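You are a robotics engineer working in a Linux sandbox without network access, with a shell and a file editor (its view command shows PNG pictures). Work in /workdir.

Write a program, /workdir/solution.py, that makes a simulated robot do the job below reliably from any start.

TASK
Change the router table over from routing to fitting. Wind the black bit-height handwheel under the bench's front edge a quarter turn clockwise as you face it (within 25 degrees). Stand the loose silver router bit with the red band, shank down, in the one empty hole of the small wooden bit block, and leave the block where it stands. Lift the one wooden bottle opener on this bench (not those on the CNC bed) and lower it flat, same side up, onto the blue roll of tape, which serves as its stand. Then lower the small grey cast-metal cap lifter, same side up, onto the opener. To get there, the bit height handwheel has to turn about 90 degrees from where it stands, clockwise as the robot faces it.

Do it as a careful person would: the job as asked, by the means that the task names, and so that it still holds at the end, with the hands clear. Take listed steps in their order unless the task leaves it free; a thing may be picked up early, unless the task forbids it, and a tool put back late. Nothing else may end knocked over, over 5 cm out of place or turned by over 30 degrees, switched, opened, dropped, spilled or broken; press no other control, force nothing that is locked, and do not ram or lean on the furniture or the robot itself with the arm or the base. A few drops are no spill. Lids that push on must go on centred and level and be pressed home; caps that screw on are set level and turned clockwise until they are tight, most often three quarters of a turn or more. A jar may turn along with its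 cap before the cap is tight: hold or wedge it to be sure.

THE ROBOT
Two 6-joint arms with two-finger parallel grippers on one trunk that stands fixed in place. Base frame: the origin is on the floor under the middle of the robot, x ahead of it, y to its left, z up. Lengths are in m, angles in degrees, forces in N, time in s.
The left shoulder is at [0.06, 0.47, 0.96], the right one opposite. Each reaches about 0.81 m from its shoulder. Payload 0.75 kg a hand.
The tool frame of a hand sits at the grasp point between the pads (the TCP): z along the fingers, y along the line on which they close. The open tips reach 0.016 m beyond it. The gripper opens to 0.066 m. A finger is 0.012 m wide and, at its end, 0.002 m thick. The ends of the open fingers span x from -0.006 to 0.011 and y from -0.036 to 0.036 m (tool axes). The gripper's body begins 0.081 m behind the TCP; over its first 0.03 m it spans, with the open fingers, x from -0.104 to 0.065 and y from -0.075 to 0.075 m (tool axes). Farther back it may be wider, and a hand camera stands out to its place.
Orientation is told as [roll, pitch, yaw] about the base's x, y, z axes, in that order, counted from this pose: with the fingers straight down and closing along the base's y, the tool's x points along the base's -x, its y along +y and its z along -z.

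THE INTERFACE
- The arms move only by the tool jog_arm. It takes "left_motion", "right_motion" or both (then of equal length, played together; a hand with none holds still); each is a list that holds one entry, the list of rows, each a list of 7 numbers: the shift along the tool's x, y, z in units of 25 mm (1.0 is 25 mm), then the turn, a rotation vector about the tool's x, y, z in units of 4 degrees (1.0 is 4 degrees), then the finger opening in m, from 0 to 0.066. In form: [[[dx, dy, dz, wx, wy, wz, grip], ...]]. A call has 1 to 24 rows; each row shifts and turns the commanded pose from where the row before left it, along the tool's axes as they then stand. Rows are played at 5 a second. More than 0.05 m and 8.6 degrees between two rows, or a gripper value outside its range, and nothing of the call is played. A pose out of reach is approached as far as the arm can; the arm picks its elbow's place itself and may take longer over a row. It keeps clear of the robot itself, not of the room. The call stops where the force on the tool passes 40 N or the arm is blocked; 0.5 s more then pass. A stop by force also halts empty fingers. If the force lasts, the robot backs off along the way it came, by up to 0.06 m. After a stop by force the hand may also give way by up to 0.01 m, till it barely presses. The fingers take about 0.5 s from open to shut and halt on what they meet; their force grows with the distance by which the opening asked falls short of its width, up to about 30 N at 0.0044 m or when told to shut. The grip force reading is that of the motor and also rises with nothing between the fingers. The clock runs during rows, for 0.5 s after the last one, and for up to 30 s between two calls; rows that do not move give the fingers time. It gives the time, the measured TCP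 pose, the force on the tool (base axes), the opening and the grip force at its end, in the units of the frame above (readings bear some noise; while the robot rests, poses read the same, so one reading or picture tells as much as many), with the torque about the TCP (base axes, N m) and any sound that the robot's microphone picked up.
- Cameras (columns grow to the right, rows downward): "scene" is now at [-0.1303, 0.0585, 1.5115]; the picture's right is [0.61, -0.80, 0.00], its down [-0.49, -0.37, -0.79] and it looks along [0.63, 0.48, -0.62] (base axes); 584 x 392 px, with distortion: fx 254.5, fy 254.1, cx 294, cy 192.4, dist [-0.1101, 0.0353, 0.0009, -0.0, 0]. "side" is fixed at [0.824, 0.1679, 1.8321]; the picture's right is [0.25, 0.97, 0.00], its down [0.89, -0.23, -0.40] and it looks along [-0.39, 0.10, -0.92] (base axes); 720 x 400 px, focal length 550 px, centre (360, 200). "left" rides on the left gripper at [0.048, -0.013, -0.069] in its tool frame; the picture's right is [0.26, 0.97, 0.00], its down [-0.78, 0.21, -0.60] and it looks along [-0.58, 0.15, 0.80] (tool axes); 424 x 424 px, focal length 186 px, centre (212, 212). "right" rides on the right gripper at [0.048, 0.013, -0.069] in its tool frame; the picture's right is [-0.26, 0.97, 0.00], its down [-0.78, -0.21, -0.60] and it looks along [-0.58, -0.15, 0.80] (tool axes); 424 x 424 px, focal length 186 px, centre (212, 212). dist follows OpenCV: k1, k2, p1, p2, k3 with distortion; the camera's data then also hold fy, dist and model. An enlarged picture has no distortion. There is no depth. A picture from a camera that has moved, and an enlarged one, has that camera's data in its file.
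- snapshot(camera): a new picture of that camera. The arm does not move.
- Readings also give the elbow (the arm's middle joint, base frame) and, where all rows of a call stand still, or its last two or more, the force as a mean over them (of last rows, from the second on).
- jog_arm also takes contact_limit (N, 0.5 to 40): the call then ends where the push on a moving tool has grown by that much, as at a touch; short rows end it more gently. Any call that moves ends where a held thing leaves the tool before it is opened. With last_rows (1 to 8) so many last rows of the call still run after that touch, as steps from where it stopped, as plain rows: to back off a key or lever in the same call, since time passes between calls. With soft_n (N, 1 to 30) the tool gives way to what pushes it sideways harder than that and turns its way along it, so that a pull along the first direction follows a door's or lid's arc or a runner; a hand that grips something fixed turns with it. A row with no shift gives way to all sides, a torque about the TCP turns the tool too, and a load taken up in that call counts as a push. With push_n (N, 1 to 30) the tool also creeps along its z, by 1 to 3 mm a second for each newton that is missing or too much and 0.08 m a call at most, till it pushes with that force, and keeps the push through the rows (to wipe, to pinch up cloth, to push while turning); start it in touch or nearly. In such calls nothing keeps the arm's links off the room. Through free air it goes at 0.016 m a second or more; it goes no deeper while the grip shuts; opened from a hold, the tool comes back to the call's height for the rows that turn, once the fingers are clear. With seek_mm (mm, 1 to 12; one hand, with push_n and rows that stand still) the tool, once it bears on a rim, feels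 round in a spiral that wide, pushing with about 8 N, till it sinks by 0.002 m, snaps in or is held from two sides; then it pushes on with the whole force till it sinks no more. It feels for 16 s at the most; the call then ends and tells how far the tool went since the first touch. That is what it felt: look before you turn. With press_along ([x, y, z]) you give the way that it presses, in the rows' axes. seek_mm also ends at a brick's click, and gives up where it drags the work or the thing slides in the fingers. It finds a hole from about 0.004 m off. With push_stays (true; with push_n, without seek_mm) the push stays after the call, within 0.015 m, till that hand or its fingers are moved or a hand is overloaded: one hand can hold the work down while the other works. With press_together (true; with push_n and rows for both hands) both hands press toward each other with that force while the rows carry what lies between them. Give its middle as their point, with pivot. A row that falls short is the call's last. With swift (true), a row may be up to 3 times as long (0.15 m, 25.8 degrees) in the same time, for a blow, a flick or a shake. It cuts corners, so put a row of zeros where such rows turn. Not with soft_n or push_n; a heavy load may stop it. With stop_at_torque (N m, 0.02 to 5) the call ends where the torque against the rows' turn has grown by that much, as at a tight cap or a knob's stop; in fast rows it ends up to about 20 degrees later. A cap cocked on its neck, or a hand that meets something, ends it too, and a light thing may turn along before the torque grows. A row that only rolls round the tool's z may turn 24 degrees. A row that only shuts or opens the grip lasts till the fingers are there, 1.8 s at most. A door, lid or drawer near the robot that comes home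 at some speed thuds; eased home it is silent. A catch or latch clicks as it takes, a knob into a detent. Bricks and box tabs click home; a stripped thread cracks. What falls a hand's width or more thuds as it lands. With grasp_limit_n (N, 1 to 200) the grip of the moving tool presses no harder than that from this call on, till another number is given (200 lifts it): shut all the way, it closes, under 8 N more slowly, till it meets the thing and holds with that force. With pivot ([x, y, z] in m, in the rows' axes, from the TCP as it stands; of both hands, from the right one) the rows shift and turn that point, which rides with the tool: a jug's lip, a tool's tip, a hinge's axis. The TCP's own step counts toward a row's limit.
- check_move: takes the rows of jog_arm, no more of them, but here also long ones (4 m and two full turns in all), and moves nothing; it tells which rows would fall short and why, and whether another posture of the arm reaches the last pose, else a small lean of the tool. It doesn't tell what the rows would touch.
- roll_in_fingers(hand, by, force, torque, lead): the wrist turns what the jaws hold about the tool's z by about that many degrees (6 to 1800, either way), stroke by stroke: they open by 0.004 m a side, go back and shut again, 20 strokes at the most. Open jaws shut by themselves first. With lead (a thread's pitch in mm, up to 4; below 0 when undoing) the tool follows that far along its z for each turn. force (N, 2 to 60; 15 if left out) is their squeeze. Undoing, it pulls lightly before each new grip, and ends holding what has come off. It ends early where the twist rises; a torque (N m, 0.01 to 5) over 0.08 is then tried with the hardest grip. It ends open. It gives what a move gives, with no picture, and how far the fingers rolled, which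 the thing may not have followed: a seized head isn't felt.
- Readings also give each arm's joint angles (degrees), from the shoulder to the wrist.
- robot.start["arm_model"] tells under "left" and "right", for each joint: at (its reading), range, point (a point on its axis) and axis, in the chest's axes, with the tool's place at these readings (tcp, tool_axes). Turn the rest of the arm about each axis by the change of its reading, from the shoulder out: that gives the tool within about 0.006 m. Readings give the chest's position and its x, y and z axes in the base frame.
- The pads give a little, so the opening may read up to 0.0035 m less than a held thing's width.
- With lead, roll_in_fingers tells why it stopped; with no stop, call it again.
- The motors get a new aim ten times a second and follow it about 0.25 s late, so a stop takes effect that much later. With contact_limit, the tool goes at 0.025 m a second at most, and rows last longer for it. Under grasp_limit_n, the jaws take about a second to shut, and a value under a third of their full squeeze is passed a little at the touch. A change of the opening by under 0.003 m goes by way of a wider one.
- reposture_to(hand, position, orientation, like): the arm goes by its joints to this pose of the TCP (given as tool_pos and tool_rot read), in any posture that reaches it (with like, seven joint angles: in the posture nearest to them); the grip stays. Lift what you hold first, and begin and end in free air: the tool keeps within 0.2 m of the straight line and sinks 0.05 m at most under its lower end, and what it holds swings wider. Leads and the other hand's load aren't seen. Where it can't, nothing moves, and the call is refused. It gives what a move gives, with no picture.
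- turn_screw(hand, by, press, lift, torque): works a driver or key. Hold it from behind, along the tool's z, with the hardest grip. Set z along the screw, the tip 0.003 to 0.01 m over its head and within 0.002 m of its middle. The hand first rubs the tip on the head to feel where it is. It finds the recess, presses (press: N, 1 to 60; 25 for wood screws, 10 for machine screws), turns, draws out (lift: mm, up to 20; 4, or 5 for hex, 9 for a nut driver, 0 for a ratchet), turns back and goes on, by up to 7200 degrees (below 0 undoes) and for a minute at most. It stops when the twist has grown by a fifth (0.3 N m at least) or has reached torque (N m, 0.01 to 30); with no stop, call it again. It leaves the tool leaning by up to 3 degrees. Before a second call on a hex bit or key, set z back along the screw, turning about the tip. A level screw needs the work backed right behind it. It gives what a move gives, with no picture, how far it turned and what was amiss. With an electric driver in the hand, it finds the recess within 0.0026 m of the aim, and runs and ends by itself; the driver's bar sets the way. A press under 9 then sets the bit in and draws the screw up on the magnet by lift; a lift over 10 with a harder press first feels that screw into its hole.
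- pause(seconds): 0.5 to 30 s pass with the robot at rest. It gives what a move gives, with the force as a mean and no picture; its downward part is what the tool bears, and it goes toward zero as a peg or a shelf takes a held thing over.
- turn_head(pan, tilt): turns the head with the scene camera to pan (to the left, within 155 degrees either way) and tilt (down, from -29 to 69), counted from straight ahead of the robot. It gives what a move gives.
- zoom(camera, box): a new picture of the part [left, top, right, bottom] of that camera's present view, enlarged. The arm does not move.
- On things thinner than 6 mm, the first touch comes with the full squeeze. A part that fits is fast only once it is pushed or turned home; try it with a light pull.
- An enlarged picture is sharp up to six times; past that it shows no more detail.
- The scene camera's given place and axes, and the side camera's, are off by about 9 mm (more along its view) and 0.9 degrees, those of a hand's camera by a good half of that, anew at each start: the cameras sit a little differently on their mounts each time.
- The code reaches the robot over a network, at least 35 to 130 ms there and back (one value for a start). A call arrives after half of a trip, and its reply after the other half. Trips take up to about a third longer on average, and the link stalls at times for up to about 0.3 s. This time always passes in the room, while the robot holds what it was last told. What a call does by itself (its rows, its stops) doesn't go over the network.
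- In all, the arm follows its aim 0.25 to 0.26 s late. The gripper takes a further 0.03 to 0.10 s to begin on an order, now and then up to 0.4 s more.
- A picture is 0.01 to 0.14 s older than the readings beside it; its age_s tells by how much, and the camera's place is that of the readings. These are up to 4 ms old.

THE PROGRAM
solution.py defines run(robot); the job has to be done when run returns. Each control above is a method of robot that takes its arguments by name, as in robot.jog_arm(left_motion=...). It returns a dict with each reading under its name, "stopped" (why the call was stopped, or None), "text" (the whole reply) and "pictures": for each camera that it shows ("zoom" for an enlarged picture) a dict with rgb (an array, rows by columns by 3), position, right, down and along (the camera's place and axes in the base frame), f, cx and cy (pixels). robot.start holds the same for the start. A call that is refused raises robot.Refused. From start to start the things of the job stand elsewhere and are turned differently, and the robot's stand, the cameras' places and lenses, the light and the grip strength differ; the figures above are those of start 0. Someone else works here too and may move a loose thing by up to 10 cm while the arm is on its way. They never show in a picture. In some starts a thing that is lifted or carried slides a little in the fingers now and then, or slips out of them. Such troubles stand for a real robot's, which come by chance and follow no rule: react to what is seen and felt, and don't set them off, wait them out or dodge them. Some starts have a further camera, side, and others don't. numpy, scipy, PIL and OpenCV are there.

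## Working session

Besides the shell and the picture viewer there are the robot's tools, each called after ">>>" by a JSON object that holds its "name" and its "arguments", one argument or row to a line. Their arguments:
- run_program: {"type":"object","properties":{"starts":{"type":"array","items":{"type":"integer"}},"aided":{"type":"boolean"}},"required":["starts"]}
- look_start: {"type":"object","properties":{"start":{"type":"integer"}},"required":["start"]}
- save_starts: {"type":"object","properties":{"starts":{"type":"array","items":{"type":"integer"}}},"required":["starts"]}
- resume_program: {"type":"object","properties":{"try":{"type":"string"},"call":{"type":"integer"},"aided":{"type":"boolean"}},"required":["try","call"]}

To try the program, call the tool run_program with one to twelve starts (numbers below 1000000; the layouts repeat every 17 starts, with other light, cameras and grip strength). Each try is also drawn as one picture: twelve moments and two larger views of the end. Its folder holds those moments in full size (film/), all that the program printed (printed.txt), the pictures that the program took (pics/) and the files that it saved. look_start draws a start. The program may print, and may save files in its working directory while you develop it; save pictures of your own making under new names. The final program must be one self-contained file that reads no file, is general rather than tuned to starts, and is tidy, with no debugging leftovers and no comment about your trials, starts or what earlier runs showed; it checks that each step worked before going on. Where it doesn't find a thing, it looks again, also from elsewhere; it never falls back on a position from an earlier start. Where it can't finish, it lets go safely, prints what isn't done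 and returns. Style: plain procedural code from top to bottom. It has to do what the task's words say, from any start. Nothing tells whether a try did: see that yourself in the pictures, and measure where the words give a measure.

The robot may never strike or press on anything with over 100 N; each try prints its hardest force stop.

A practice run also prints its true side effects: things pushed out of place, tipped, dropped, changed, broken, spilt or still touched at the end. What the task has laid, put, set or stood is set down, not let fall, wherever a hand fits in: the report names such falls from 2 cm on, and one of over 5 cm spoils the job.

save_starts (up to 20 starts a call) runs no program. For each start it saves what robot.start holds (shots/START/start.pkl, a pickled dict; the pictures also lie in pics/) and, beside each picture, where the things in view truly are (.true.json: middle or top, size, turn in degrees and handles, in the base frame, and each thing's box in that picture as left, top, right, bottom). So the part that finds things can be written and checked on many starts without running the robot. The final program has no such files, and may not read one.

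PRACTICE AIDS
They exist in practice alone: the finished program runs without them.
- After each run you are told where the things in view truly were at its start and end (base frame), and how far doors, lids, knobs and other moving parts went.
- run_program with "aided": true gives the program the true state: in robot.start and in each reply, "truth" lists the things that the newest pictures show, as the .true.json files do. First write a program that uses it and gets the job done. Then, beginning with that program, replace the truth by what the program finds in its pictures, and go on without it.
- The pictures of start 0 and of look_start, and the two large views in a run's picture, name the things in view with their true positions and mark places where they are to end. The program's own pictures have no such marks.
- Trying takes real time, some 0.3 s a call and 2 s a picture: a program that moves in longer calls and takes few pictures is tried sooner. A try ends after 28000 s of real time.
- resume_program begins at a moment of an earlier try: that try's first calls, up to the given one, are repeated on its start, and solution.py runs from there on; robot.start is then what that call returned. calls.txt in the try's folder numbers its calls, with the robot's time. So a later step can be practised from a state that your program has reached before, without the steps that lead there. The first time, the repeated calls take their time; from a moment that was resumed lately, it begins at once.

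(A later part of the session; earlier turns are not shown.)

```bash
cd /workdir; cat runs/037_start3401/log.txt | cut -c1-220 | sed -n 1,260p
```

```text
  12   18.3 head 0.9418 [-0.0097 -0.0347 -0.0031  0.0167  0.0001  0.0236]
  14   18.3   candidate 0.86 [-0.185   0.2625] 0
  15   18.3   match tape 0.95 1.0 [1.0912 2.191  0.    ] [0.     0.     0.3464]
  15   18.3   candidate 0.734 [-0.32   0.335] -90
  16   18.3   match opener 0.93 1.0 [-5.0566 -5.3973  0.    ] [0.     0.     0.0051]
  16   18.3   candidate 0.641 [-0.255 -0.02 ] 90
  16   18.3   candidate 0.639 [-0.255 -0.02 ] -90
  17   18.3   match block 0.88 1.0 [-0.518  -0.0372  0.    ] [ 0.      0.     -0.0318]
  17   18.3   match block 0.89 1.0 [-0.525 -0.013  0.   ] [ 0.      0.     -0.0528]
  17   18.3   peak 0.6494 [-0.21    0.0925]
  17   18.3   peak 0.3951 [-0.08  -0.115]
  17   18.3   peak 0.3627 [-0.08   0.115]
  17   18.3   peak 0.3353 [-0.17   0.275]
  18   18.3   candidate 0.847 [-0.207   0.0945] -30
  18   18.3   match lifter 0.91 1.0 [ 0.5977 -0.2923  0.    ] [ 0.      0.     -0.3977]
  21   18.3   peak 0.7654 [-0.3005  0.063 ]
  22   18.3   refine bit 0.8377 36.0 [-3.1161 -0.45  ] 4.5 0.2217
  22   18.3 things {'tape': (-0.1839, 0.2647, 0.0, 0), 'opener': (-0.3251, 0.3296, 0.0, -90), 'block': (-0.2555, -0.02, 0.0, -90), 'lifter': (-0.2064, 0.0942, 0.0, -30), 'bit': (-0.3036, 0.0626, 0.0, 4)} missing []
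  23   18.3 wheel -2 0.9943
  23   18.3 plan wheel 0.95 (np.int64(1), array([-10, -15, 180]))
  28   37.4   mounting right 0.757 [ 0.0012 -0.0012  0.0047  0.001   0.0025  0.0055]
  28   37.4   mounting right 0.757 [ 0.0012 -0.0012  0.0047  0.001   0.0025  0.0055]
  28   37.4 mount right 0.757
  30   38.8   look right 166 0.9695 [-5.5396  7.113   0.4981] [1.4219 1.4997 1.2261]
  33   43.9   look right 185 0.9651 [1.0243 0.3588 0.4534] [-0.0901 -0.1649 -0.0712]
  36   50.4   look right 78 1.0 [ 0.8008 -0.4731  0.3511] [ 0.0463 -0.2446  0.0923]
  37   54.3   move right [-0.4571 -0.2075 -0.0137] miss [-0.716   0.3074  0.6798] [0. 0. 0.]
  38   56.9   move right [-0.4468 -0.2142 -0.0517] miss [-0.387   1.9389  2.212 ] [0. 0. 0.]
  40   63.1   move right [-0.4572 -0.2571 -0.02  ] miss [2.9558 0.9613 3.7975] [0. 0. 0.]
  44   76.2 wheel 88 1.0
  45   76.2   match tape 0.96 1.0 [0.0046 0.0024 0.    ] [ 0.      0.     -0.5976]
  46   76.2   match opener 0.95 1.0 [-0.0337 -0.067   0.    ] [0.     0.     0.0001]
  47   76.2   match block 0.92 1.0 [-0.0089 -0.0126  0.    ] [ 0.      0.     -0.0246]
  48   76.2   match lifter 0.94 1.0 [-0.0401  0.228   0.    ] [0.     0.     0.1495]
  49   76.2   refine bit 0.8303 35.68 [ 0.0473 -0.0888] 4.5 0
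  49   76.2 things {'tape': (-0.1839, 0.2647, 0.0, 0), 'opener': (-0.3251, 0.3295, 0.0, -90), 'block': (-0.2555, -0.02, 0.0, -90), 'lifter': (-0.2064, 0.0944, 0.0, -30), 'bit': (-0.3035, 0.0625, 0.0, 4)} missing []
  49   76.2 PLAN bit carry 0.3942 left (0, -45, 0, 0) [-0.365  0.1    0.   ] 45 [1.   0.95 1.  ]
  54   87.6   mounting left 0.8061 [ 0.0018  0.0053 -0.0023 -0.0038 -0.006  -0.0046]
  54   87.6   mounting left 0.8061 [ 0.0018  0.0053 -0.0023 -0.0037 -0.006  -0.0045]
  54   87.6 mount left 0.8061
  56   89.0   look left 80 0.8824 [-12.0976   2.5721   6.812 ] [ 0.2979 -0.6449  1.5195]
  58   98.9   legs 5 39.0753 [-0.0551 -0.2727  0.3348  0.0959 -0.2903 -0.045 ] [1.7, -0.2, -0.4]
  60  100.0   look left 240 0.8821 [ 0.014   6.6211 -5.4748] [-0.8828 -0.9268 -0.7521]
  63  114.1   legs 7 37.2475 [ 0.1647  0.0891 -0.2299 -0.1123 -0.0008 -0.1337] [-2.9, 3.3, -1.8]
  64  116.7   move left [-0.3069  0.0622  0.0622] miss [ 2.1282 -0.0846  2.538 ] [0. 0. 0.]
  66  117.8   look left 77 0.9437 [-1.7071 -1.2268 -0.4476] [-0.217   0.1845 -0.5589]
  67  117.8   refine bit 0.8734 34.24 [0.3938 1.1461] 4.5 0
  68  120.5   move left [-0.2888  0.0647  0.0312] miss [-1.035  -1.898  -0.3627] [0. 0. 0.]
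  69  122.5   move left [-0.2888  0.0647  0.0172] miss [-0.8616 -0.7621  0.6675] [0. 0. 0.]
  70  123.9 gripped bit 0.0082 33.7
  71  125.9   move left [-0.2896  0.0644  0.0328] miss [-1.1517  0.3786  0.693 ] [0. 0. 0.]
  74  127.0   match bit 0.92 0.0 [ 0.6551  0.0675 -0.1647] [-0.032   1.3265 -0.3141]
  74  127.0   match bit 0.87 0.0 [-5.4211 -0.0555  3.7166] [-0.023   4.2252  0.5259]
  74  127.0   match bit 0.91 1.0 [ 7.5512  0.1695 -3.3563] [ 0.63   -3.5897 -1.5082]
  74  127.0 lifted bit 0.0082 3.5234
  77  132.8   look left 88 0.7531 [-0.1655  0.1563  0.2884] [ 0.0072 -0.0236 -0.004 ]
  78  132.8   match bit 0.97 0.0 [ 1.0877  1.3981 -5.1195] [ 0.963  -1.165   1.1511]
  78  132.8   match bit 0.94 0.0 [-1.8519 -1.6125  0.0033] [ 1.0509 -1.4059  1.0837]
  78  132.8   match bit 0.84 1.0 [ 4.8042  4.8918 -6.9555] [ 5.813  -5.3294  0.8048]
  79  135.9   move left [-0.3569  0.1088  0.0227] miss [ 0.5811 -1.2485  2.1252] [0. 0. 0.]
  80  138.3   move left [-0.3569  0.1088  0.0127] miss [ 1.192  -1.9007  6.5194] [0. 0. 0.]
  82  143.3   move left [-0.3554  0.1068  0.0455] miss [ 0.235  -0.8079  1.7492] [0. 0. 0.]
  83  143.3   match tape 0.7 1.0 [0.0031 0.0072 0.    ] [0.     0.     0.3798]
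  84  143.3   match opener 0.23 0.44 [-4.7539 -4.4158  0.    ] [ 0.      0.     -4.0088]
  85  143.3   match block 0.82 1.0 [-0.0569  0.0488  0.    ] [0.     0.     0.1116]
  86  143.3   match lifter 0.28 1.0 [-3.5704 -6.7776  0.    ] [ 0.      0.     -1.5939]
  87  143.3   refine bit 0.9217 37.92 [-2.4043 -7.8005] 45.5 0
  90  151.8   match opener 0.94 1.0 [-0.0066 -0.0095  0.    ] [0.     0.     0.0082]
  91  151.8   match lifter 0.93 1.0 [-0.0086 -0.0398  0.    ] [ 0.      0.     -0.1086]
  91  151.8 things {'tape': (-0.1839, 0.2647, 0.0, 0), 'opener': (-0.3251, 0.3295, 0.0, -90), 'block': (-0.2556, -0.02, 0.0, -90), 'lifter': (-0.2065, 0.0944, 0.0, -30), 'bit': (-0.3674, 0.0922, 0.0, 46)} missing []
  91  151.8 PLAN bit place 0.4119 left (0, 24, 0, 0) [-0.2513 -0.056   0.0469] 0 [0.44 0.99 0.88]
  95  171.8   legs 9 31.0435 [ 0.1404 -0.8262  1.1174  0.0244 -0.5759 -0.2328] [-3.5, 1.8, -2.8]
  96  174.6   move left [-0.3387  0.1214  0.0615] miss [0.0426 0.088  0.6938] [0. 0. 0.]
  98  175.7   look left 67 0.7143 [0.0026 0.106  0.273 ] [ 0.0597 -0.0718  0.0683]
  99  175.7   refine bit 0.9471 35.04 [0.4712 1.0854] 45.5 0
 100  181.4   legs 4 36.3196 [ 0.1422  0.0143 -0.1528  0.1487  0.2525  0.2717] [17.0, -6.9, 1.8]
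 100  181.4   move left [-0.3453  0.1153  0.0305] miss [ 1.1072  1.5223 -0.9083] [0. 0. 0.]
 101  183.4   move left [-0.3453  0.1153  0.0165] miss [0.4886 1.5221 0.455 ] [0. 0. 0.]
 102  185.2   move left [-0.3453  0.1153  0.0165] miss [1.2934 1.0126 0.0714] [ 0.0632  0.0604 -0.0587]
 103  187.0   move left [-0.3453  0.1153  0.0165] miss [-0.5172  0.5526  0.2779] [0.1103 0.0219 0.0508]
 104  188.4 gripped bit 0.0082 33.0
 105  190.4   move left [-0.3461  0.1159  0.0317] miss [-0.5773  0.7259  1.971 ] [0.1103 0.0219 0.0508]
 107  191.5   look left 59 0.6379 [ 0.415 -0.291  0.077] [-0.1374 -0.0821 -0.0945]
 108  191.5   match bit 0.68 1.0 [-0.9532  0.3352 -0.141 ] [-0.9229  0.6539  0.1634]
 108  191.5   match bit 0.71 1.0 [0.5865 2.1404 4.6668] [-2.3923  2.0112  0.4264]
 108  191.5   match bit 0.65 1.0 [-2.5082 -1.4487 -4.9552] [ 0.5454 -0.7215  0.0707]
 108  191.5   match bit 0.67 1.0 [ 3.6716  4.9403 -2.5554] [-0.5268  0.2953  0.1305]
 108  191.5   match bit 0.67 0.0 [-2.0905 -0.6306 -2.2979] [ 0.677  -0.9514  0.1307]
 108  191.5   match bit 0.67 1.0 [ 0.8513  2.1414 -7.9172] [ 6.7589 -6.5994  0.4626]
 108  191.5   match bit 0.75 1.0 [-3.3995 -1.9283  0.6183] [-2.3521  1.7724 -0.3601]
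 108  191.5 lifted bit 0.0082 9.4619
 110  202.2   legs 7 35.799 [-0.2254 -0.0252  0.0671  0.3377 -0.0531 -0.019 ] [-14.6, 4.7, -2.1]
 112  203.3   look left 48 0.7234 [-0.4315  0.0227 -0.058 ] [-0.0258  0.0316 -0.0544]
 113  203.3   match bit 0.66 1.0 [-0.0469 -0.1136  3.9456] [-6.2209  6.105   0.1591]
 113  203.3   match bit 0.69 1.0 [1.7621 2.0136 5.2843] [-4.8503  4.7594  0.7711]
 113  203.3   match bit 0.6 1.0 [-2.1611 -2.3327 -0.2988] [-4.8011  4.7647 -0.04  ]
 113  203.3   match bit 0.8 0.0 [-0.6292  0.0155 -6.7932] [-1.5117  1.5259  0.0748]
 113  203.3   match bit 0.71 0.0 [-1.3166 -0.8549  0.5686] [-0.6585  0.6881 -0.1959]
 113  203.3   match bit 0.62 1.0 [ 1.6249  1.7195 -4.1042] [ 1.5038 -1.4116  0.1222]
 113  203.3   match bit 0.69 0.0 [0.4677 0.7892 4.4773] [-6.1671  6.2908 -0.4672]
 114  205.6   move left [-0.3435  0.1171  0.024 ] miss [-0.9186 -0.6128 -0.3614] [0.1103 0.0219 0.0508]
 115  207.8   move left [-0.3435  0.1171  0.014 ] miss [-0.622  -0.7442  1.8032] [0.1103 0.0219 0.0508]
 117  211.8   move left [-0.344   0.1164  0.0422] miss [-0.4736  0.6834  2.1268] [0.1103 0.0219 0.0508]
 122  235.1   legs 11 30.5678 [-0.1719 -0.5594  0.1145 -0.1017  0.245  -0.0891] [3.8, 5.5, 4.1]
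 123  235.1   match tape 0.96 1.0 [-0.0027 -0.0035  0.    ] [ 0.      0.     -0.4083]
 124  235.1   match opener 0.92 1.0 [0.0014 0.0413 0.    ] [ 0.      0.     -0.0066]
 125  235.1   match block 0.9 1.0 [ 0.0045 -0.0441  0.    ] [ 0.      0.     -0.0459]
 126  235.1   match lifter 0.91 1.0 [0.0055 0.03   0.    ] [0.     0.     0.0435]
 127  235.1   refine bit 0.9173 40.16 [-2.3287 -1.8336] 45.0 0
 127  235.1 things {'tape': (-0.1839, 0.2647, 0.0, 0), 'opener': (-0.3251, 0.3296, 0.0, -90), 'block': (-0.2556, -0.02, 0.0, -90), 'lifter': (-0.2064, 0.0944, 0.0, -30), 'bit': (-0.3693, 0.0915, 0.0, 45)} missing []
 128  235.1   band 0.0 -0.01
 129  235.1   match tape 0.95 1.0 [-0.0093 -0.0053  0.    ] [0.     0.     0.1206]
 130  235.1   match opener 0.94 1.0 [ 0.0178 -0.0159  0.    ] [ 0.      0.     -0.0014]
 131  235.1   match block 0.9 1.0 [0.0194 0.0148 0.    ] [ 0.      0.     -0.0216]
 132  235.1   match lifter 0.93 1.0 [-0.0049 -0.0023  0.    ] [0.     0.     0.0648]
 133  235.1   refine bit 0.9158 39.68 [ 0.0307 -0.0322] 45.0 0
 133  235.1 things {'tape': (-0.1839, 0.2647, 0.0, 0), 'opener': (-0.3251, 0.3296, 0.0, -90), 'block': (-0.2556, -0.02, 0.0, -90), 'lifter': (-0.2065, 0.0944, 0.0, -30), 'bit': (-0.3692, 0.0914, 0.0, 45)} missing []
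 133  235.1 PLAN bit place 0.1694 left (0, 24, 0, 0) [-0.2513 -0.056   0.0469] 0 [0.44 0.99 0.88]
 137  256.3   legs 9 30.8129 [ 0.0626 -0.4576  0.7873  0.0765 -0.3961 -0.0643] [-23.0, 8.8, -5.9]
 138  259.3   move left [-0.3402  0.1204  0.0615] miss [ 3.1758 -2.375   5.2181] [0.1103 0.0219 0.0508]
 140  260.4   look left 68 0.6719 [-0.0528  0.114  -0.1469] [ 0.0491 -0.026   0.055 ]
 141  260.4   refine bit 0.945 34.24 [0.5709 0.7291] 45.5 0
 143  268.9   legs 6 33.9357 [ 0.0964  0.1155  0.9681 -0.0244 -0.6204 -0.0993] [-2.9, 1.9, 2.7]
 143  268.9   move left [-0.347   0.1141  0.0305] miss [2.169  0.0257 5.9892] [0.1103 0.0219 0.0508]
 144  270.7   move left [-0.347   0.1141  0.0305] miss [-1.6746  0.4938 -4.3263] [0.1585 0.0797 0.5348]
 145  272.5   move left [-0.347   0.1141  0.0305] miss [-0.1501  0.1008 -0.8534] [ 0.1453 -0.0094  0.2669]
 146  274.5   move left [-0.347   0.1141  0.0165] miss [ 0.0347 -1.0428  1.3216] [ 0.1453 -0.0094  0.2669]
 147  276.3   move left [-0.347   0.1141  0.0165] miss [ 0.5361 -1.2513  1.2198] [0.0929 0.0194 0.3488]
 148  278.1   move left [-0.347   0.1141  0.0165] miss [ 0.5451 -0.7194  1.2465] [ 0.058  -0.0562  0.6097]
 149  279.5 gripped bit 0.0082 33.1
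 150  281.5   move left [-0.3465  0.1138  0.0328] miss [1.5237 0.474  1.1602] [ 0.1453 -0.0094  0.2669]
 152  282.6   look left 62 0.6207 [ 0.1797 -0.1858  0.1681] [-0.0725 -0.0274 -0.0302]
 153  282.6   match bit 0.63 1.0 [ 0.0073 -0.2124 -0.8695] [-1.6322  1.6756 -0.4057]
 153  282.6   match bit 0.65 1.0 [1.3886 1.4972 3.66  ] [-3.883   3.7206  0.5454]
 153  282.6   match bit 0.7 1.0 [-1.4334 -1.8608 -4.9409] [ 0.3226 -0.1725 -1.1026]
 153  282.6   match bit 0.62 1.0 [ 4.5031  4.4491 -3.4582] [-1.4303  1.4624 -0.1854]
 153  282.6   match bit 0.67 0.0 [-0.9931 -1.3809 -1.553 ] [-1.1342  1.2654 -0.8939]
 153  282.6   match bit 0.64 1.0 [ 1.7711  1.6752 -9.1401] [ 5.1526 -5.0225  0.5003]
 153  282.6   match bit 0.79 1.0 [-2.4459 -2.2149  0.5978] [-1.4557  1.904  -0.9718]
 153  282.6 lifted bit 0.0082 9.8632
 157  302.8   legs 11 30.221 [-0.0459 -0.1635 -0.5322 -0.4337  0.1723  0.2085] [-15.2, 17.7, -5.7]
 158  302.8   match block 0.66 1.0 [-0.0145  0.0698  0.    ] [0.     0.     0.1149]
 158  302.8 support moved [0.0576 0.0785 0.    ]
 161  316.1   legs 4 28.6243 [-0.0441 -0.803   1.9847 -1.1451 -0.6477  1.3856] [-16.6, 18.5, -1.4]
 161  316.1   move left [-0.268  -0.0561  0.1038] miss [-0.2762 -2.6698  1.0855] [ 0.1453 -0.0094  0.2669]
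 163  317.2   look left 123 0.812 [-0.7998  0.7163 -0.7727] [-0.1157  0.0693  0.014 ]
 164  317.2   match block 0.94 1.0 [0.374  0.5035 0.0798] [-0.0144 -0.0258 -0.1711]
 164  317.2   match bit 0.54 1.0 [10.0028 -0.9677  0.0651] [-0.9993 -5.8229  0.1053]
 164  317.2   match bit 0.58 1.0 [ 8.3868 -0.7216  1.9013] [-1.3641 -4.8831  0.0314]
 164  317.2   match bit 0.5 0.0 [11.402  -1.2407 -1.1099] [-0.5931 -4.8997  0.1483]
 164  317.2   match bit 0.34 0.0 [ 1.2055 -1.1606  3.9471] [-1.8293  0.1083  0.0482]
 164  317.2   match bit 0.52 0.0 [ 5.2604 -1.0191 -4.1738] [-1.0142 -1.5898  0.0291]
 164  317.2   match bit 0.4 1.0 [-3.2492 -1.3779  6.7977] [-1.4895  2.5412  0.1102]
 164  317.2   match bit 0.83 0.0 [ 5.6121 -0.6758  0.2354] [-1.0998 -1.9811 -0.2051]
 164  317.2   band 0.2211 -0.0095
 164  317.2 TIP 0.008 [ 2.972  -1.8012  8.2399] [-0.2766  0.4479] aim [0. 0.] depth -0.0095
 165  322.0   legs 2 26.5133 [-0.003  -0.4207  0.8598 -0.4662 -0.297   0.5335] [-5.0, 4.5, -0.3]
 165  322.0   move left [-0.2677 -0.0555  0.0999] miss [ 0.0376 -0.8731 -0.3759] [ 0.1232 -0.4109  1.    ]
 167  323.1   look left 109 0.7767 [-0.1215  0.1665  0.0574] [-0.0154 -0.0269 -0.0295]
 168  323.1   match block 0.93 1.0 [-0.1233  0.1945  0.1316] [-0.0428 -0.0181 -0.0095]
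 168  323.1   match bit 0.43 1.0 [-2.5646 -1.0858  2.7099] [-1.7322  3.3306 -0.0499]
 168  323.1   match bit 0.76 1.0 [10.7643 -0.4987  2.4154] [-1.6402 -9.855  -0.055 ]
 168  323.1   match bit 0.53 1.0 [-0.1635 -1.2955  0.1933] [-1.3256 -0.1251 -0.0065]
 168  323.1   match bit 0.35 0.0 [0.8144 0.304  3.7017] [ 1.0415  1.2638 -0.04  ]
 168  323.1   match bit 0.7 0.0 [ 8.3074 -0.67    0.6963] [-1.4829 -6.6807  0.0388]
 168  323.1   match bit 0.37 1.0 [ 0.3568 -1.241   5.8773] [ 0.4749  2.2109 -0.5181]
 168  323.1   match bit 0.83 0.0 [ 6.221  -0.5819  0.0111] [-1.2678 -1.5854 -0.3015]
 168  323.1   band 0.3946 -0.0055
 168  323.1 TIP 0.004 [ 2.5186 21.8505  1.6649] [-1.6542 -9.6593] aim [0. 0.] depth -0.0055
 173  348.8   legs 9 14.0 [ 0.0074  0.6677  0.3437  0.1377  0.0231 -0.2787] [-5.4, 6.6, 1.3]
 173  348.8   move left [-0.2777 -0.0558  0.1068] miss [ -8.3042   9.9753 -10.5012] [ 0.1217 -0.6212  1.    ]
 175  349.8   look left 118 0.7476 [ 0.0044 -0.2187 -0.0199] [-0.0494  0.0137 -0.0227]
 176  349.8   match block 0.26 0.25 [-3.9118  1.8761 -0.012 ] [ 0.0027 -0.0185 -1.773 ]
 180  370.4 TEXT jog_arm ['stopped in row 16 (left hand): the held thing left the tool; the commanded pose is now the measured one']
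 180  370.4 STOP [ 24.2356  68.5961  11.2181  23.1219 110.7675  70.4713] 0.0797 ["left joints allow a turn about the tool's z of: [240.0, -100.0]", 'stopped in row 16 (left hand): the held thing left the tool; the comman
 180  370.4   legs 10 14.0 [-7.4509  0.4039  2.7819 18.1761  5.1667  2.4214] [-6.9, 2.7, 2.2]
 187  406.1   legs 17 11.2181 [ 0.7378  0.0068 -0.1933 -0.0042  0.8865  0.3371] [4.8, 8.3, 8.1]
 189  406.9   match tape 0.96 1.0 [0.001  0.0014 0.    ] [ 0.      0.     -0.0533]
 190  406.9   match opener 0.95 1.0 [-0.0157 -0.0322  0.    ] [0.     0.     0.0059]
 191  406.9   match block 0.34 0.34 [-4.9126  0.4461  0.    ] [ 0.      0.     -1.9586]
 192  406.9   match lifter 0.9 1.0 [ 0.3006 -0.0792  0.    ] [ 0.      0.     -0.2411]
 195  406.9   candidate 0.476 [-0.2125 -0.02  ] -90
 195  406.9   candidate 0.471 [-0.2125 -0.02  ] 90
 195  406.9   candidate 0.421 [-0.2475  0.4125] 0
 195  406.9   candidate 0.42 [-0.2475  0.4125] 180
 195  406.9   candidate 0.403 [-0.1425  0.445 ] -85
 195  406.9   candidate 0.403 [-0.1425  0.445 ] 95
 195  406.9   candidate 0.355 [-0.3925  0.25  ] 80
 195  406.9   candidate 0.355 [-0.3925  0.25  ] -100
 195  406.9   candidate 0.354 [-0.11    0.4125] -175
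 195  406.9   candidate 0.354 [-0.11    0.4125] 5
 196  406.9   match block 0.46 1.0 [ 2.2329 -0.5297  0.    ] [ 0.      0.     -1.8827]
 196  406.9   match block 0.46 1.0 [ 2.2329 -0.5347  0.    ] [ 0.      0.     -1.8751]
 197  406.9   match block 0.29 1.0 [0.7086 0.7776 0.    ] [0.     0.     0.0327]
 197  406.9   match block 0.29 1.0 [0.7086 0.7776 0.    ] [0.     0.     0.0327]
 198  406.9   match block 0.3 1.0 [ 1.9118 -1.3546  0.    ] [ 0.      0.     -4.9727]
 198  406.9   match block 0.3 1.0 [ 1.9118 -1.3546  0.    ] [ 0.      0.     -4.9727]
 199  406.9   match block 0.27 1.0 [11.7865  2.1541  0.    ] [0.     0.     2.0021]
 199  406.9   peak 0.7488 [-0.2605  0.118 ]
 199  406.9   peak 0.2083 [0.0545 0.095 ]
 200  406.9   refine bit 0.6266 37.76 [ 5.8731 -0.1371] 173.0 0.4594
 200  406.9   refine bit 0.6183 36.8 [ 3.5872 -0.6839] 173.0 0.4631
 205  406.9   candidate 0.478 [-0.21 -0.02] -90
 205  406.9   candidate 0.475 [-0.21 -0.02] 90
 205  406.9   candidate 0.418 [-0.2475  0.4125] 0
 205  406.9   candidate 0.417 [-0.2475  0.4125] 180
 205  406.9   candidate 0.402 [-0.145  0.445] -85
 205  406.9   candidate 0.402 [-0.145  0.445] 95
 205  406.9   candidate 0.357 [-0.11    0.4125] 5
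 205  406.9   candidate 0.357 [-0.11    0.4125] -175
 205  406.9   candidate 0.346 [-0.3925  0.25  ] 80
 205  406.9   candidate 0.346 [-0.3925  0.25  ] -100
 206  406.9   match block 0.52 1.0 [-0.2533 -0.5848  0.    ] [ 0.      0.     -1.8817]
 206  406.9   match block 0.52 1.0 [-0.2472 -0.5979  0.    ] [ 0.      0.     -1.8585]
 207  406.9   match block 0.29 1.0 [0.6893 0.7786 0.    ] [0.     0.     0.0227]
 207  406.9   match block 0.29 1.0 [0.6893 0.7786 0.    ] [0.     0.     0.0227]
 208  406.9   match block 0.32 1.0 [-0.7683 -1.6842  0.    ] [ 0.      0.     -4.9542]
 208  406.9   match block 0.32 1.0 [-0.7675 -1.6879  0.    ] [ 0.     0.    -4.954]
 209  406.9   match block 0.31 1.0 [-2.6588  0.9079  0.    ] [ 0.     0.    -5.045]
 209  406.9   peak 0.7382 [-0.2615  0.118 ]
 210  406.9   refine bit 0.7494 37.28 [ 6.5426 -0.2659] 173.5 0.4331
 210  406.9   refine bit 0.7519 37.76 [ 4.3334 -0.7909] 173.5 0.4338
 213  430.4   legs 7 35.9219 [ 0.0177 -0.2176  0.2164  0.1562  0.0625 -0.0512] [18.8, 3.9, 11.0]
 215  431.5   look left 300 0.911 [-0.7789 -0.8561 -0.5015] [0.0631 0.3716 0.2343]
 215  431.5   candidate 0.432 [-0.2275  0.445 ] 180
 215  431.5   candidate 0.432 [-0.2275  0.445 ] 0
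 215  431.5   candidate 0.431 [-0.3875  0.2675] 90
 215  431.5   candidate 0.427 [-0.3875  0.2675] -90
 215  431.5   candidate 0.388 [-0.325   0.4175] 100
 215  431.5   candidate 0.388 [-0.325   0.4175] -80
 215  431.5   candidate 0.335 [-0.39    0.3725] -105
 215  431.5   candidate 0.335 [-0.39    0.3725] 75
 216  431.5   match block 0.26 1.0 [ 1.0727 -0.0114  0.    ] [0.     0.     0.1827]
 216  431.5   match block 0.26 1.0 [ 1.0727 -0.0114  0.    ] [0.     0.     0.1827]
 217  431.5   match block 0.25 1.0 [ 2.1666 -0.651   0.    ] [0.     0.     0.0559]
 217  431.5   match block 0.25 1.0 [ 2.1695 -1.1961  0.    ] [0.     0.     0.0412]
 218  431.5   match block 0.27 1.0 [ 1.1419 -3.412   0.    ] [ 0.      0.     -3.2536]
 218  431.5   match block 0.23 1.0 [ 1.4524 -5.767   0.    ] [ 0.      0.     -4.0623]
 219  431.5   match block 0.21 0.83 [ 2.7421 -2.5039  0.    ] [ 0.     0.    -5.281]
 221  442.4   legs 4 33.3754 [ 0.1944 -0.168   1.3538  0.0282 -0.8877 -0.0506] [-22.2, 14.0, -13.6]
 223  443.5   look left 226 0.9486 [ 1.3811  0.4343 -0.0292] [ 0.225  -0.1939  0.0384]
 223  443.5   candidate 0.507 [-0.22   -0.0275] -90
 223  443.5   candidate 0.507 [-0.22   -0.0275] 90
 224  443.5   match block 0.39 1.0 [-0.7468  8.3592  0.    ] [ 0.      0.     -1.9336]
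 224  443.5   match block 0.39 1.0 [-0.7468  8.3592  0.    ] [ 0.      0.     -1.9336]
 232  468.8   look right 342 0.9186 [-0.7196  2.1315 -0.4329] [ 0.1595  0.1916 -0.0389]
 232  468.8   candidate 0.393 [-0.0925 -0.46  ] 180
 232  468.8   candidate 0.393 [-0.0925 -0.46  ] 0
 232  468.8   candidate 0.364 [-0.36    0.0625] -90
 232  468.8   candidate 0.364 [-0.36    0.0625] 90
 232  468.8   candidate 0.306 [-0.2125  0.0175] -85
 232  468.8   candidate 0.306 [-0.2125  0.0175] 95
 233  468.8   match block 0.34 1.0 [1.729  1.5224 0.    ] [ 0.      0.     -0.2566]
 233  468.8   match block 0.34 1.0 [1.729  1.5224 0.    ] [ 0.      0.     -0.2566]
 234  468.8   match block 0.33 1.0 [  2.4142 -10.2619   0.    ] [ 0.      0.     -0.0155]
 234  468.8   match block 0.33 1.0 [  2.4144 -10.3468   0.    ] [ 0.      0.     -0.0159]
 235  468.8   match block 0.36 1.0 [ 1.3381 -3.3197  0.    ] [ 0.      0.     -7.7043]
 235  468.8   match block 0.36 1.0 [ 1.3676 -3.3449  0.    ] [ 0.      0.     -7.8029]
 238  476.6   look right 196 0.9781 [0.7434 0.2124 0.2242] [-0.0615 -0.1816  0.0013]
 238  476.6   candidate 0.508 [-0.22  -0.005] 85
```

```bash
cd /workdir; cat src/a_geom.py src/b_motion.py
```

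```text
import functools
import itertools

import cv2
import numpy as np
from scipy.ndimage import gaussian_filter1d, maximum_filter1d
from scipy.optimize import linprog
from scipy.spatial.transform import Rotation

inv = np.linalg.inv
norm = np.linalg.norm
X, Y, Z = np.eye(3)


# ---------------------------------------------------------------- geometry

def rigid(place=(0, 0, 0), rotation=(0, 0, 0)):
    """A 4x4 pose from a place and a rotation vector in radians."""
    pose = np.eye(4)
    pose[:3, :3] = cv2.Rodrigues(np.array(rotation, float))[0]
    pose[:3, 3] = place
    return pose


def turn(axis, degrees):
    """A turn about a unit axis; an array of angles gives an array of turns."""
    x, y, z = axis
    cross = np.array([[0, -z, y, 0], [z, 0, -x, 0], [-y, x, 0, 0], [0, 0, 0, 0]])
    angle = np.radians(np.asarray(degrees, float))[..., None, None]
    return np.eye(4) + np.sin(angle) * cross + (1 - np.cos(angle)) * (cross @ cross)


def nudged(pose, change):
    """The pose shifted by change[:3] and turned about its own origin by change[3:6]."""
    result = rigid(rotation=change[3:6]) @ pose
    result[:3, 3] = pose[:3, 3] + change[:3]
    return result


def rotation_of(pose):
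    return Rotation.from_matrix(pose[:3, :3]).as_rotvec()


def carried(pose, points):
    return np.asarray(points) @ pose[:3, :3].T + pose[:3, 3]


def raised(pose, height):
    return rigid(Z * height) @ pose


def levelled(pose):
    return rigid(pose[:3, 3] * [1, 1, 0]) @ turn(Z, bearing(pose[:2, 0]))


def is_tilted(pose):
    return norm(pose[2, :2]) > 0.002


def wrapped(degrees):
    return (degrees + 180) % 360 - 180


def bearing(vector):
    return np.degrees(np.arctan2(vector[1], vector[0]))


def distance(start, end):
    """How far two poses are apart; a turn counts as the arc of a 0.25 m lever."""
    return max(norm(end[:3, 3] - start[:3, 3]), 0.25 * norm(rotation_of(end @ inv(start))))


def line(start, end, step):
    change = np.r_[end[:3, 3] - start[:3, 3], rotation_of(end @ inv(start))]
    count = int(distance(start, end) / step) + 1
    return [nudged(start, change * (i + 1) / count) for i in range(count)]


# ---------------------------------------------------------------- the arms

SIDE = {"left": -1, "right": 1}
SHOULDER = {"left": np.array([0.06, 0.47, 0.96]), "right": np.array([0.06, -0.47, 0.96])}
UPPER_ARM, FOREARM, HAND_LENGTH = np.array([0.0595, 0, 0.3]), 0.3, 0.1997
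FINGERS_DOWN = turn(Y, 180)
OPEN = 0.066
CAMERA_MOUNT = {"left": rigid((0.0477, -0.0125, -0.069), (-0.5442, -0.4186, 1.264)),
                "right": rigid((0.0477, 0.0125, -0.069), (-0.4484, -0.583, 1.7588))}
# How far an arm's errors may be off at first, and how much they may change from one look to the next.
FIRST_DOUBT = np.array([0.7, 0.7, 0.7, 2.5, 2.5, 2.5, 0.008, 0.008, 0.005, 0.003, 0.003, 0.01])
FRESH_DOUBT = np.array([0.03, 0.03, 0.03, 0.15, 0.15, 0.15, 0.0006, 0.0006, 0.0006, 0, 0, 0])


def forward(hand, joints):
    side = SIDE[hand]
    elbow = rigid(SHOULDER[hand]) @ turn(Z, side * joints[0]) @ turn(Y, joints[1]) @ rigid(UPPER_ARM)
    wrist = elbow @ turn(Y, joints[2]) @ rigid(Z * FOREARM) @ turn(Z, side * joints[3])
    return wrist @ turn(Y, joints[4]) @ turn(Z, side * joints[5]) @ rigid(Z * HAND_LENGTH)


def inverse(hand, poses):
    """Joint angles for tool poses in the base frame; out of reach, the elbow comes out straight."""
    wrist = poses[..., :3, 3] - HAND_LENGTH * poses[..., :3, 2] - SHOULDER[hand]
    upper, crook = norm(UPPER_ARM), np.arctan2(UPPER_ARM[0], UPPER_ARM[2])
    bend = np.arccos(np.clip(((wrist ** 2).sum(-1) - upper ** 2 - FOREARM ** 2) / (2 * upper * FOREARM), -1, 1))
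    lean = (np.arctan2(norm(wrist[..., :2], axis=-1), wrist[..., 2])
            - np.arctan2(FOREARM * np.sin(bend), upper + FOREARM * np.cos(bend)))
    waist = np.arctan2(wrist[..., 1], wrist[..., 0])
    rest = turn(Y, -np.degrees(lean + bend)) @ turn(Z, -np.degrees(waist)) @ poses
    return np.degrees(np.stack([SIDE[hand] * waist, lean - crook, bend + crook,
                                SIDE[hand] * np.arctan2(rest[..., 1, 2], rest[..., 0, 2]),
                                np.arccos(np.clip(rest[..., 2, 2], -1, 1)),
                                SIDE[hand] * np.arctan2(rest[..., 2, 1], -rest[..., 2, 0])], -1))


def take_reading(arm, reading):
    hand = arm["hand"]
    angles = Rotation.from_euler("xyz", reading[hand + "_tool_rot"], degrees=True)
    arm["joints"] = inverse(hand, rigid(reading[hand + "_tool_pos"], angles.as_rotvec()) @ FINGERS_DOWN)
    arm["width"] = reading[hand + "_grip_width"]


def new_arm(robot, hand, things):
    """All that is known of an arm. Its errors are six joint offsets and a shift and turn of its foot."""
    arm = dict(robot=robot, hand=hand, things=things, base=rigid(-BENCH_HEIGHT * Z), in_step=False, trim=np.zeros(6),
               grip=OPEN, holds=None, mount=CAMERA_MOUNT[hand], errors=np.zeros(12), doubt=np.diag(FIRST_DOUBT ** 2),
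               white=np.full(3, 0.6), calibrated=False, barred=[])
    take_reading(arm, robot.start)
    arm["command"] = arm["joints"]
    return arm


def true_pose(arm, joints, errors):
    """The tool's pose in the bench frame when its joints read these angles."""
    return nudged(arm["base"], errors[6:]) @ forward(arm["hand"], joints + errors[:6])


def tool_pose(arm):
    return true_pose(arm, arm["joints"], arm["errors"])


def joints_for(arm, poses):
    return inverse(arm["hand"], inv(nudged(arm["base"], arm["errors"][6:])) @ poses) - arm["errors"][:6]


def shoulder_of(arm):
    return carried(arm["base"], SHOULDER[arm["hand"]])


# ---------------------------------------------------------------- moving

ROW_TIME = 0.2
JOINT_LOW = np.array([-173, -100, 14, -173, -103, -173])
JOINT_HIGH = np.array([173, 69, 175, 173, 124, 173])
CREEP_TIME = np.array([8, 35, 6, 0.5, 0.5, 0.5])
EXTRA_SAG = {"bit": 0.02, "opener": 0.2, "lifter": 0.08}
PARKED = np.array([-55.0, -20, 100, 0, 100, 0])
TRAVEL_HEIGHT = 0.13
# With the elbow straighter than this, the joints' friction can read as a blow and stop a move.
STRETCHED, EASY_REACH = 44, 0.578


def with_lead(arm, joints, speed):
    """The command that makes the soft joints pass these angles at this speed, against sag and friction."""
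    lever = carried(turn(Y, joints[1]), UPPER_ARM)[0]
    sag = np.array([0, 0.6 + 2.6 * lever, 0.28, 0, 0.1, 0]) * (1 + EXTRA_SAG.get(arm["holds"], 0))
    rising = np.array([0.1, 0.55 + 1.2 * lever, 0.28, 0.1, 0.1, 0.1])
    falling = np.array([0.1, 0.75 + 3.6 * lever, 0.36, 0.1, 0.1, 0.1])
    return joints - sag + arm["trim"] + np.clip(speed * CREEP_TIME, -falling, rising)


def play(arm, commands):
    """Sends joint commands as rows; tells whether all of them were played."""
    hand = arm["hand"]
    poses = [forward(hand, arm["command"])]
    for command in commands:
        poses += line(poses[-1], forward(hand, command), 0.037)
    for first in range(0, len(poses) - 1, 24):
        part = np.array(poses[first:first + 25])
        rows = [np.r_[step[:3, 3] / 0.025, np.degrees(rotation_of(step)) / 4, arm["grip"]].round(7).tolist()
                for step in inv(part[:-1]) @ part[1:]]
        reading = arm["robot"].jog_arm(**{hand + "_motion": [rows]})
        take_reading(arm, reading)
        arm["reading"] = reading  #D
        fell_short = "short" in reading["text"]
        if fell_short:
            arm["barred"].append(arm["joints"])
        if fell_short or reading["stopped"] or distance(part[-1], forward(hand, arm["joints"])) > 0.06:
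            log("STOP", arm["joints"], distance(part[-1], forward(hand, arm["joints"])), [l for l in reading["text"].splitlines() if not l.startswith(("left_", "right_", "time_s", "chest", "head"))])  #D
            arm.update(command=arm["joints"], in_step=False)
            return False
    arm["command"] = commands[-1]
    return True


def joint_path(arm, poses):
    """The joint angles along the poses, without jumps and within the joints' ranges."""
    path = np.unwrap(np.vstack([arm["joints"], joints_for(arm, poses)]), period=360, axis=0)
    return np.clip(path[1:], JOINT_LOW, JOINT_HIGH)


def paced(hand, path, step):
    """The joint path cut into rows of at most step metres, gentle at its ends and where the elbow is stretched."""
    poses = [forward(hand, joints) for joints in path]
    lengths = np.array([distance(a, b) for a, b in zip(poses, poses[1:])])
    strain = 14 * abs(np.diff(path[:, 2])) / np.maximum(path[1:, 2] - 11, 10)
    clock = np.r_[0, np.cumsum(np.maximum(lengths / step, strain) + 1e-6)]
    count = int(clock[-1]) + 1
    rates = np.convolve(np.ones(count), np.ones(1 + int(lengths.sum() / count / 0.009)))
    ticks = np.r_[0, np.cumsum(rates)] * clock[-1] / rates.sum()
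    return np.column_stack([np.interp(ticks, clock, angles) for angles in path.T])


def legs_of(path):
    """Cuts a joint path into legs so that the shoulder and a stretched elbow never turn against each other.

    They take turns instead, the one that raises the hand first."""
    changes, elbows = np.diff(path, axis=0), np.minimum(path[:-1, 2], path[1:, 2])
    stairs = np.minimum(elbows - STRETCHED, 0) // 4 * (changes[:, 1] * changes[:, 2] < 0)
    cuts, legs = [0, *np.flatnonzero(np.diff(stairs)) + 1, len(stairs)], []
    for first, last in zip(cuts, cuts[1:]):
        part = path[first:last + 1]
        elbow = part[:, 2].min() + 0.04 * (part[:, 1] - part[:, 1].max()) if stairs[first] else part[:, 2]
        eased = part + np.outer(elbow - part[:, 2], [0, 0, 1, 0, -1, 0])
        legs += [np.array([part[0], eased[0]]), eased, np.array([eased[-1], part[-1]])]
    return [leg for leg in legs if np.ptp(leg, axis=0).max() > 0.25] or [path]


def follow(arm, poses, step):
    """Leads the tool along the poses and leaves the joints at rest without strain."""
    path, commands = np.vstack([arm["joints"], joint_path(arm, poses)]), []
    for leg in legs_of(path):
        rows = paced(arm["hand"], leg, step)
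        speeds = np.diff(rows, axis=0) / ROW_TIME * (len(rows) - 1) / (len(rows) + 3)
        commands += [with_lead(arm, joints, speed) for joints, speed in zip(rows, [speeds[0], *speeds])]
        commands += commands[-1:] * 3
    played = play(arm, commands + [with_lead(arm, path[-1], 0)])
    arm["shortfall"] = path[-1] - arm["joints"]
    if len(legs_of(path)) > 1: log("  legs", len(legs_of(path)), path[:, 2].min(), arm["shortfall"], arm["reading"][arm["hand"] + "_ft_force"])  #D
    return played


def adjust_trim(arm):
    """Adds to later commands half of what the joints fell short in the last move."""
    arm["trim"] = np.clip(arm["trim"] + 0.5 * arm["shortfall"], -1, 1)


def move(arm, pose, step=0.02, within=0.003, attempts=4):
    """Goes straight to the pose and corrects what the joints fall short, unless held up; tells whether it got there."""
    trim, miss = arm["trim"], np.inf
    for _ in range(attempts):
        if miss < np.inf:
            adjust_trim(arm)
        if not follow(arm, line(tool_pose(arm), pose, 0.005), step):
            if arm["joints"][2] > STRETCHED:
                break
            step, miss = step / 2, np.inf
            continue
        before, miss = miss, norm(tool_pose(arm)[:3, 3] - pose[:3, 3])
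        log("  move", arm["hand"], pose[:3, 3], "miss", (tool_pose(arm)[:3, 3] - pose[:3, 3]) * 1e3, arm["trim"][:3])  #D
        if miss < within:
            return distance(tool_pose(arm), pose) < within + 0.02
        if miss > max(0.006, 0.8 * before):
            break
    arm["trim"] = trim
    return False


def set_grip(arm, opening):
    arm["grip"] = float(opening)
    play(arm, [arm["command"]] * 3)


def shoulder_to_wrist(arm, pose):
    return carried(pose, -HAND_LENGTH * Z) - shoulder_of(arm)


def at_height(arm, pose, height, reach):
    """The pose brought to the height, and drawn toward the shoulder until the wrist is within the reach."""
    pose = raised(pose, height - pose[2, 3])
    wrist = shoulder_to_wrist(arm, pose)
    excess = max(0, 1 - np.sqrt(reach ** 2 - wrist[2] ** 2) / norm(wrist[:2]))
    return rigid(-excess * wrist * [1, 1, 0]) @ pose


def overhead(arm, pose, height=TRAVEL_HEIGHT):
    return at_height(arm, pose, max(height, pose[2, 3]), EASY_REACH)


def swing(arm, joints):
    """Rises clear of the bench and goes to the posture joint by joint, without dipping on the way."""
    for step in (0.032, 0.02, 0.012):
        rise = line(tool_pose(arm), overhead(arm, tool_pose(arm)), 0.01)
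        poses = [true_pose(arm, between, arm["errors"]) for between in np.linspace(joint_path(arm, rise)[-1], joints)]
        heights = np.linspace(poses[0][2, 3], poses[-1][2, 3])
        if follow(arm, rise + [overhead(arm, pose, height) for pose, height in zip(poses, heights)], step):
            return True
    return False


def travel(arm, pose):
    return swing(arm, joints_for(arm, overhead(arm, pose)))


def get_in_step(arm):
    """Rows count from the robot's own last command; a move to an absolute pose makes that known again."""
    pose = forward(arm["hand"], arm["command"])
    angles = Rotation.from_matrix((pose @ FINGERS_DOWN)[:3, :3]).as_euler("xyz", degrees=True)
    try:
        take_reading(arm, arm["robot"].reposture_to(hand=arm["hand"], position=pose[:3, 3].tolist(),
                                                    orientation=angles.tolist(),
                                                    like=np.insert(arm["command"], 2, 0).tolist()))
        arm.update(in_step=True, trim=np.zeros(6))
    except arm["robot"].Refused as refusal:
        print("The arm carries on from its readings:", refusal)


def park(arm):
    """Swings the arm out of the view; tells whether it moved. A stretched arm first folds joint by joint."""
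    if arm["joints"][2] < STRETCHED and tool_pose(arm)[2, 3] > TRAVEL_HEIGHT:
        for change in ([0, -15, 0, 0, 15, 0], [0, 0, 22, 0, -22, 0]):
            follow(arm, [true_pose(arm, arm["joints"] + change, arm["errors"])], 0.03)
    moved = abs(arm["joints"] - PARKED).max() > 6 and swing(arm, PARKED)
    if moved and not arm["in_step"]:
        get_in_step(arm)
    return moved
```

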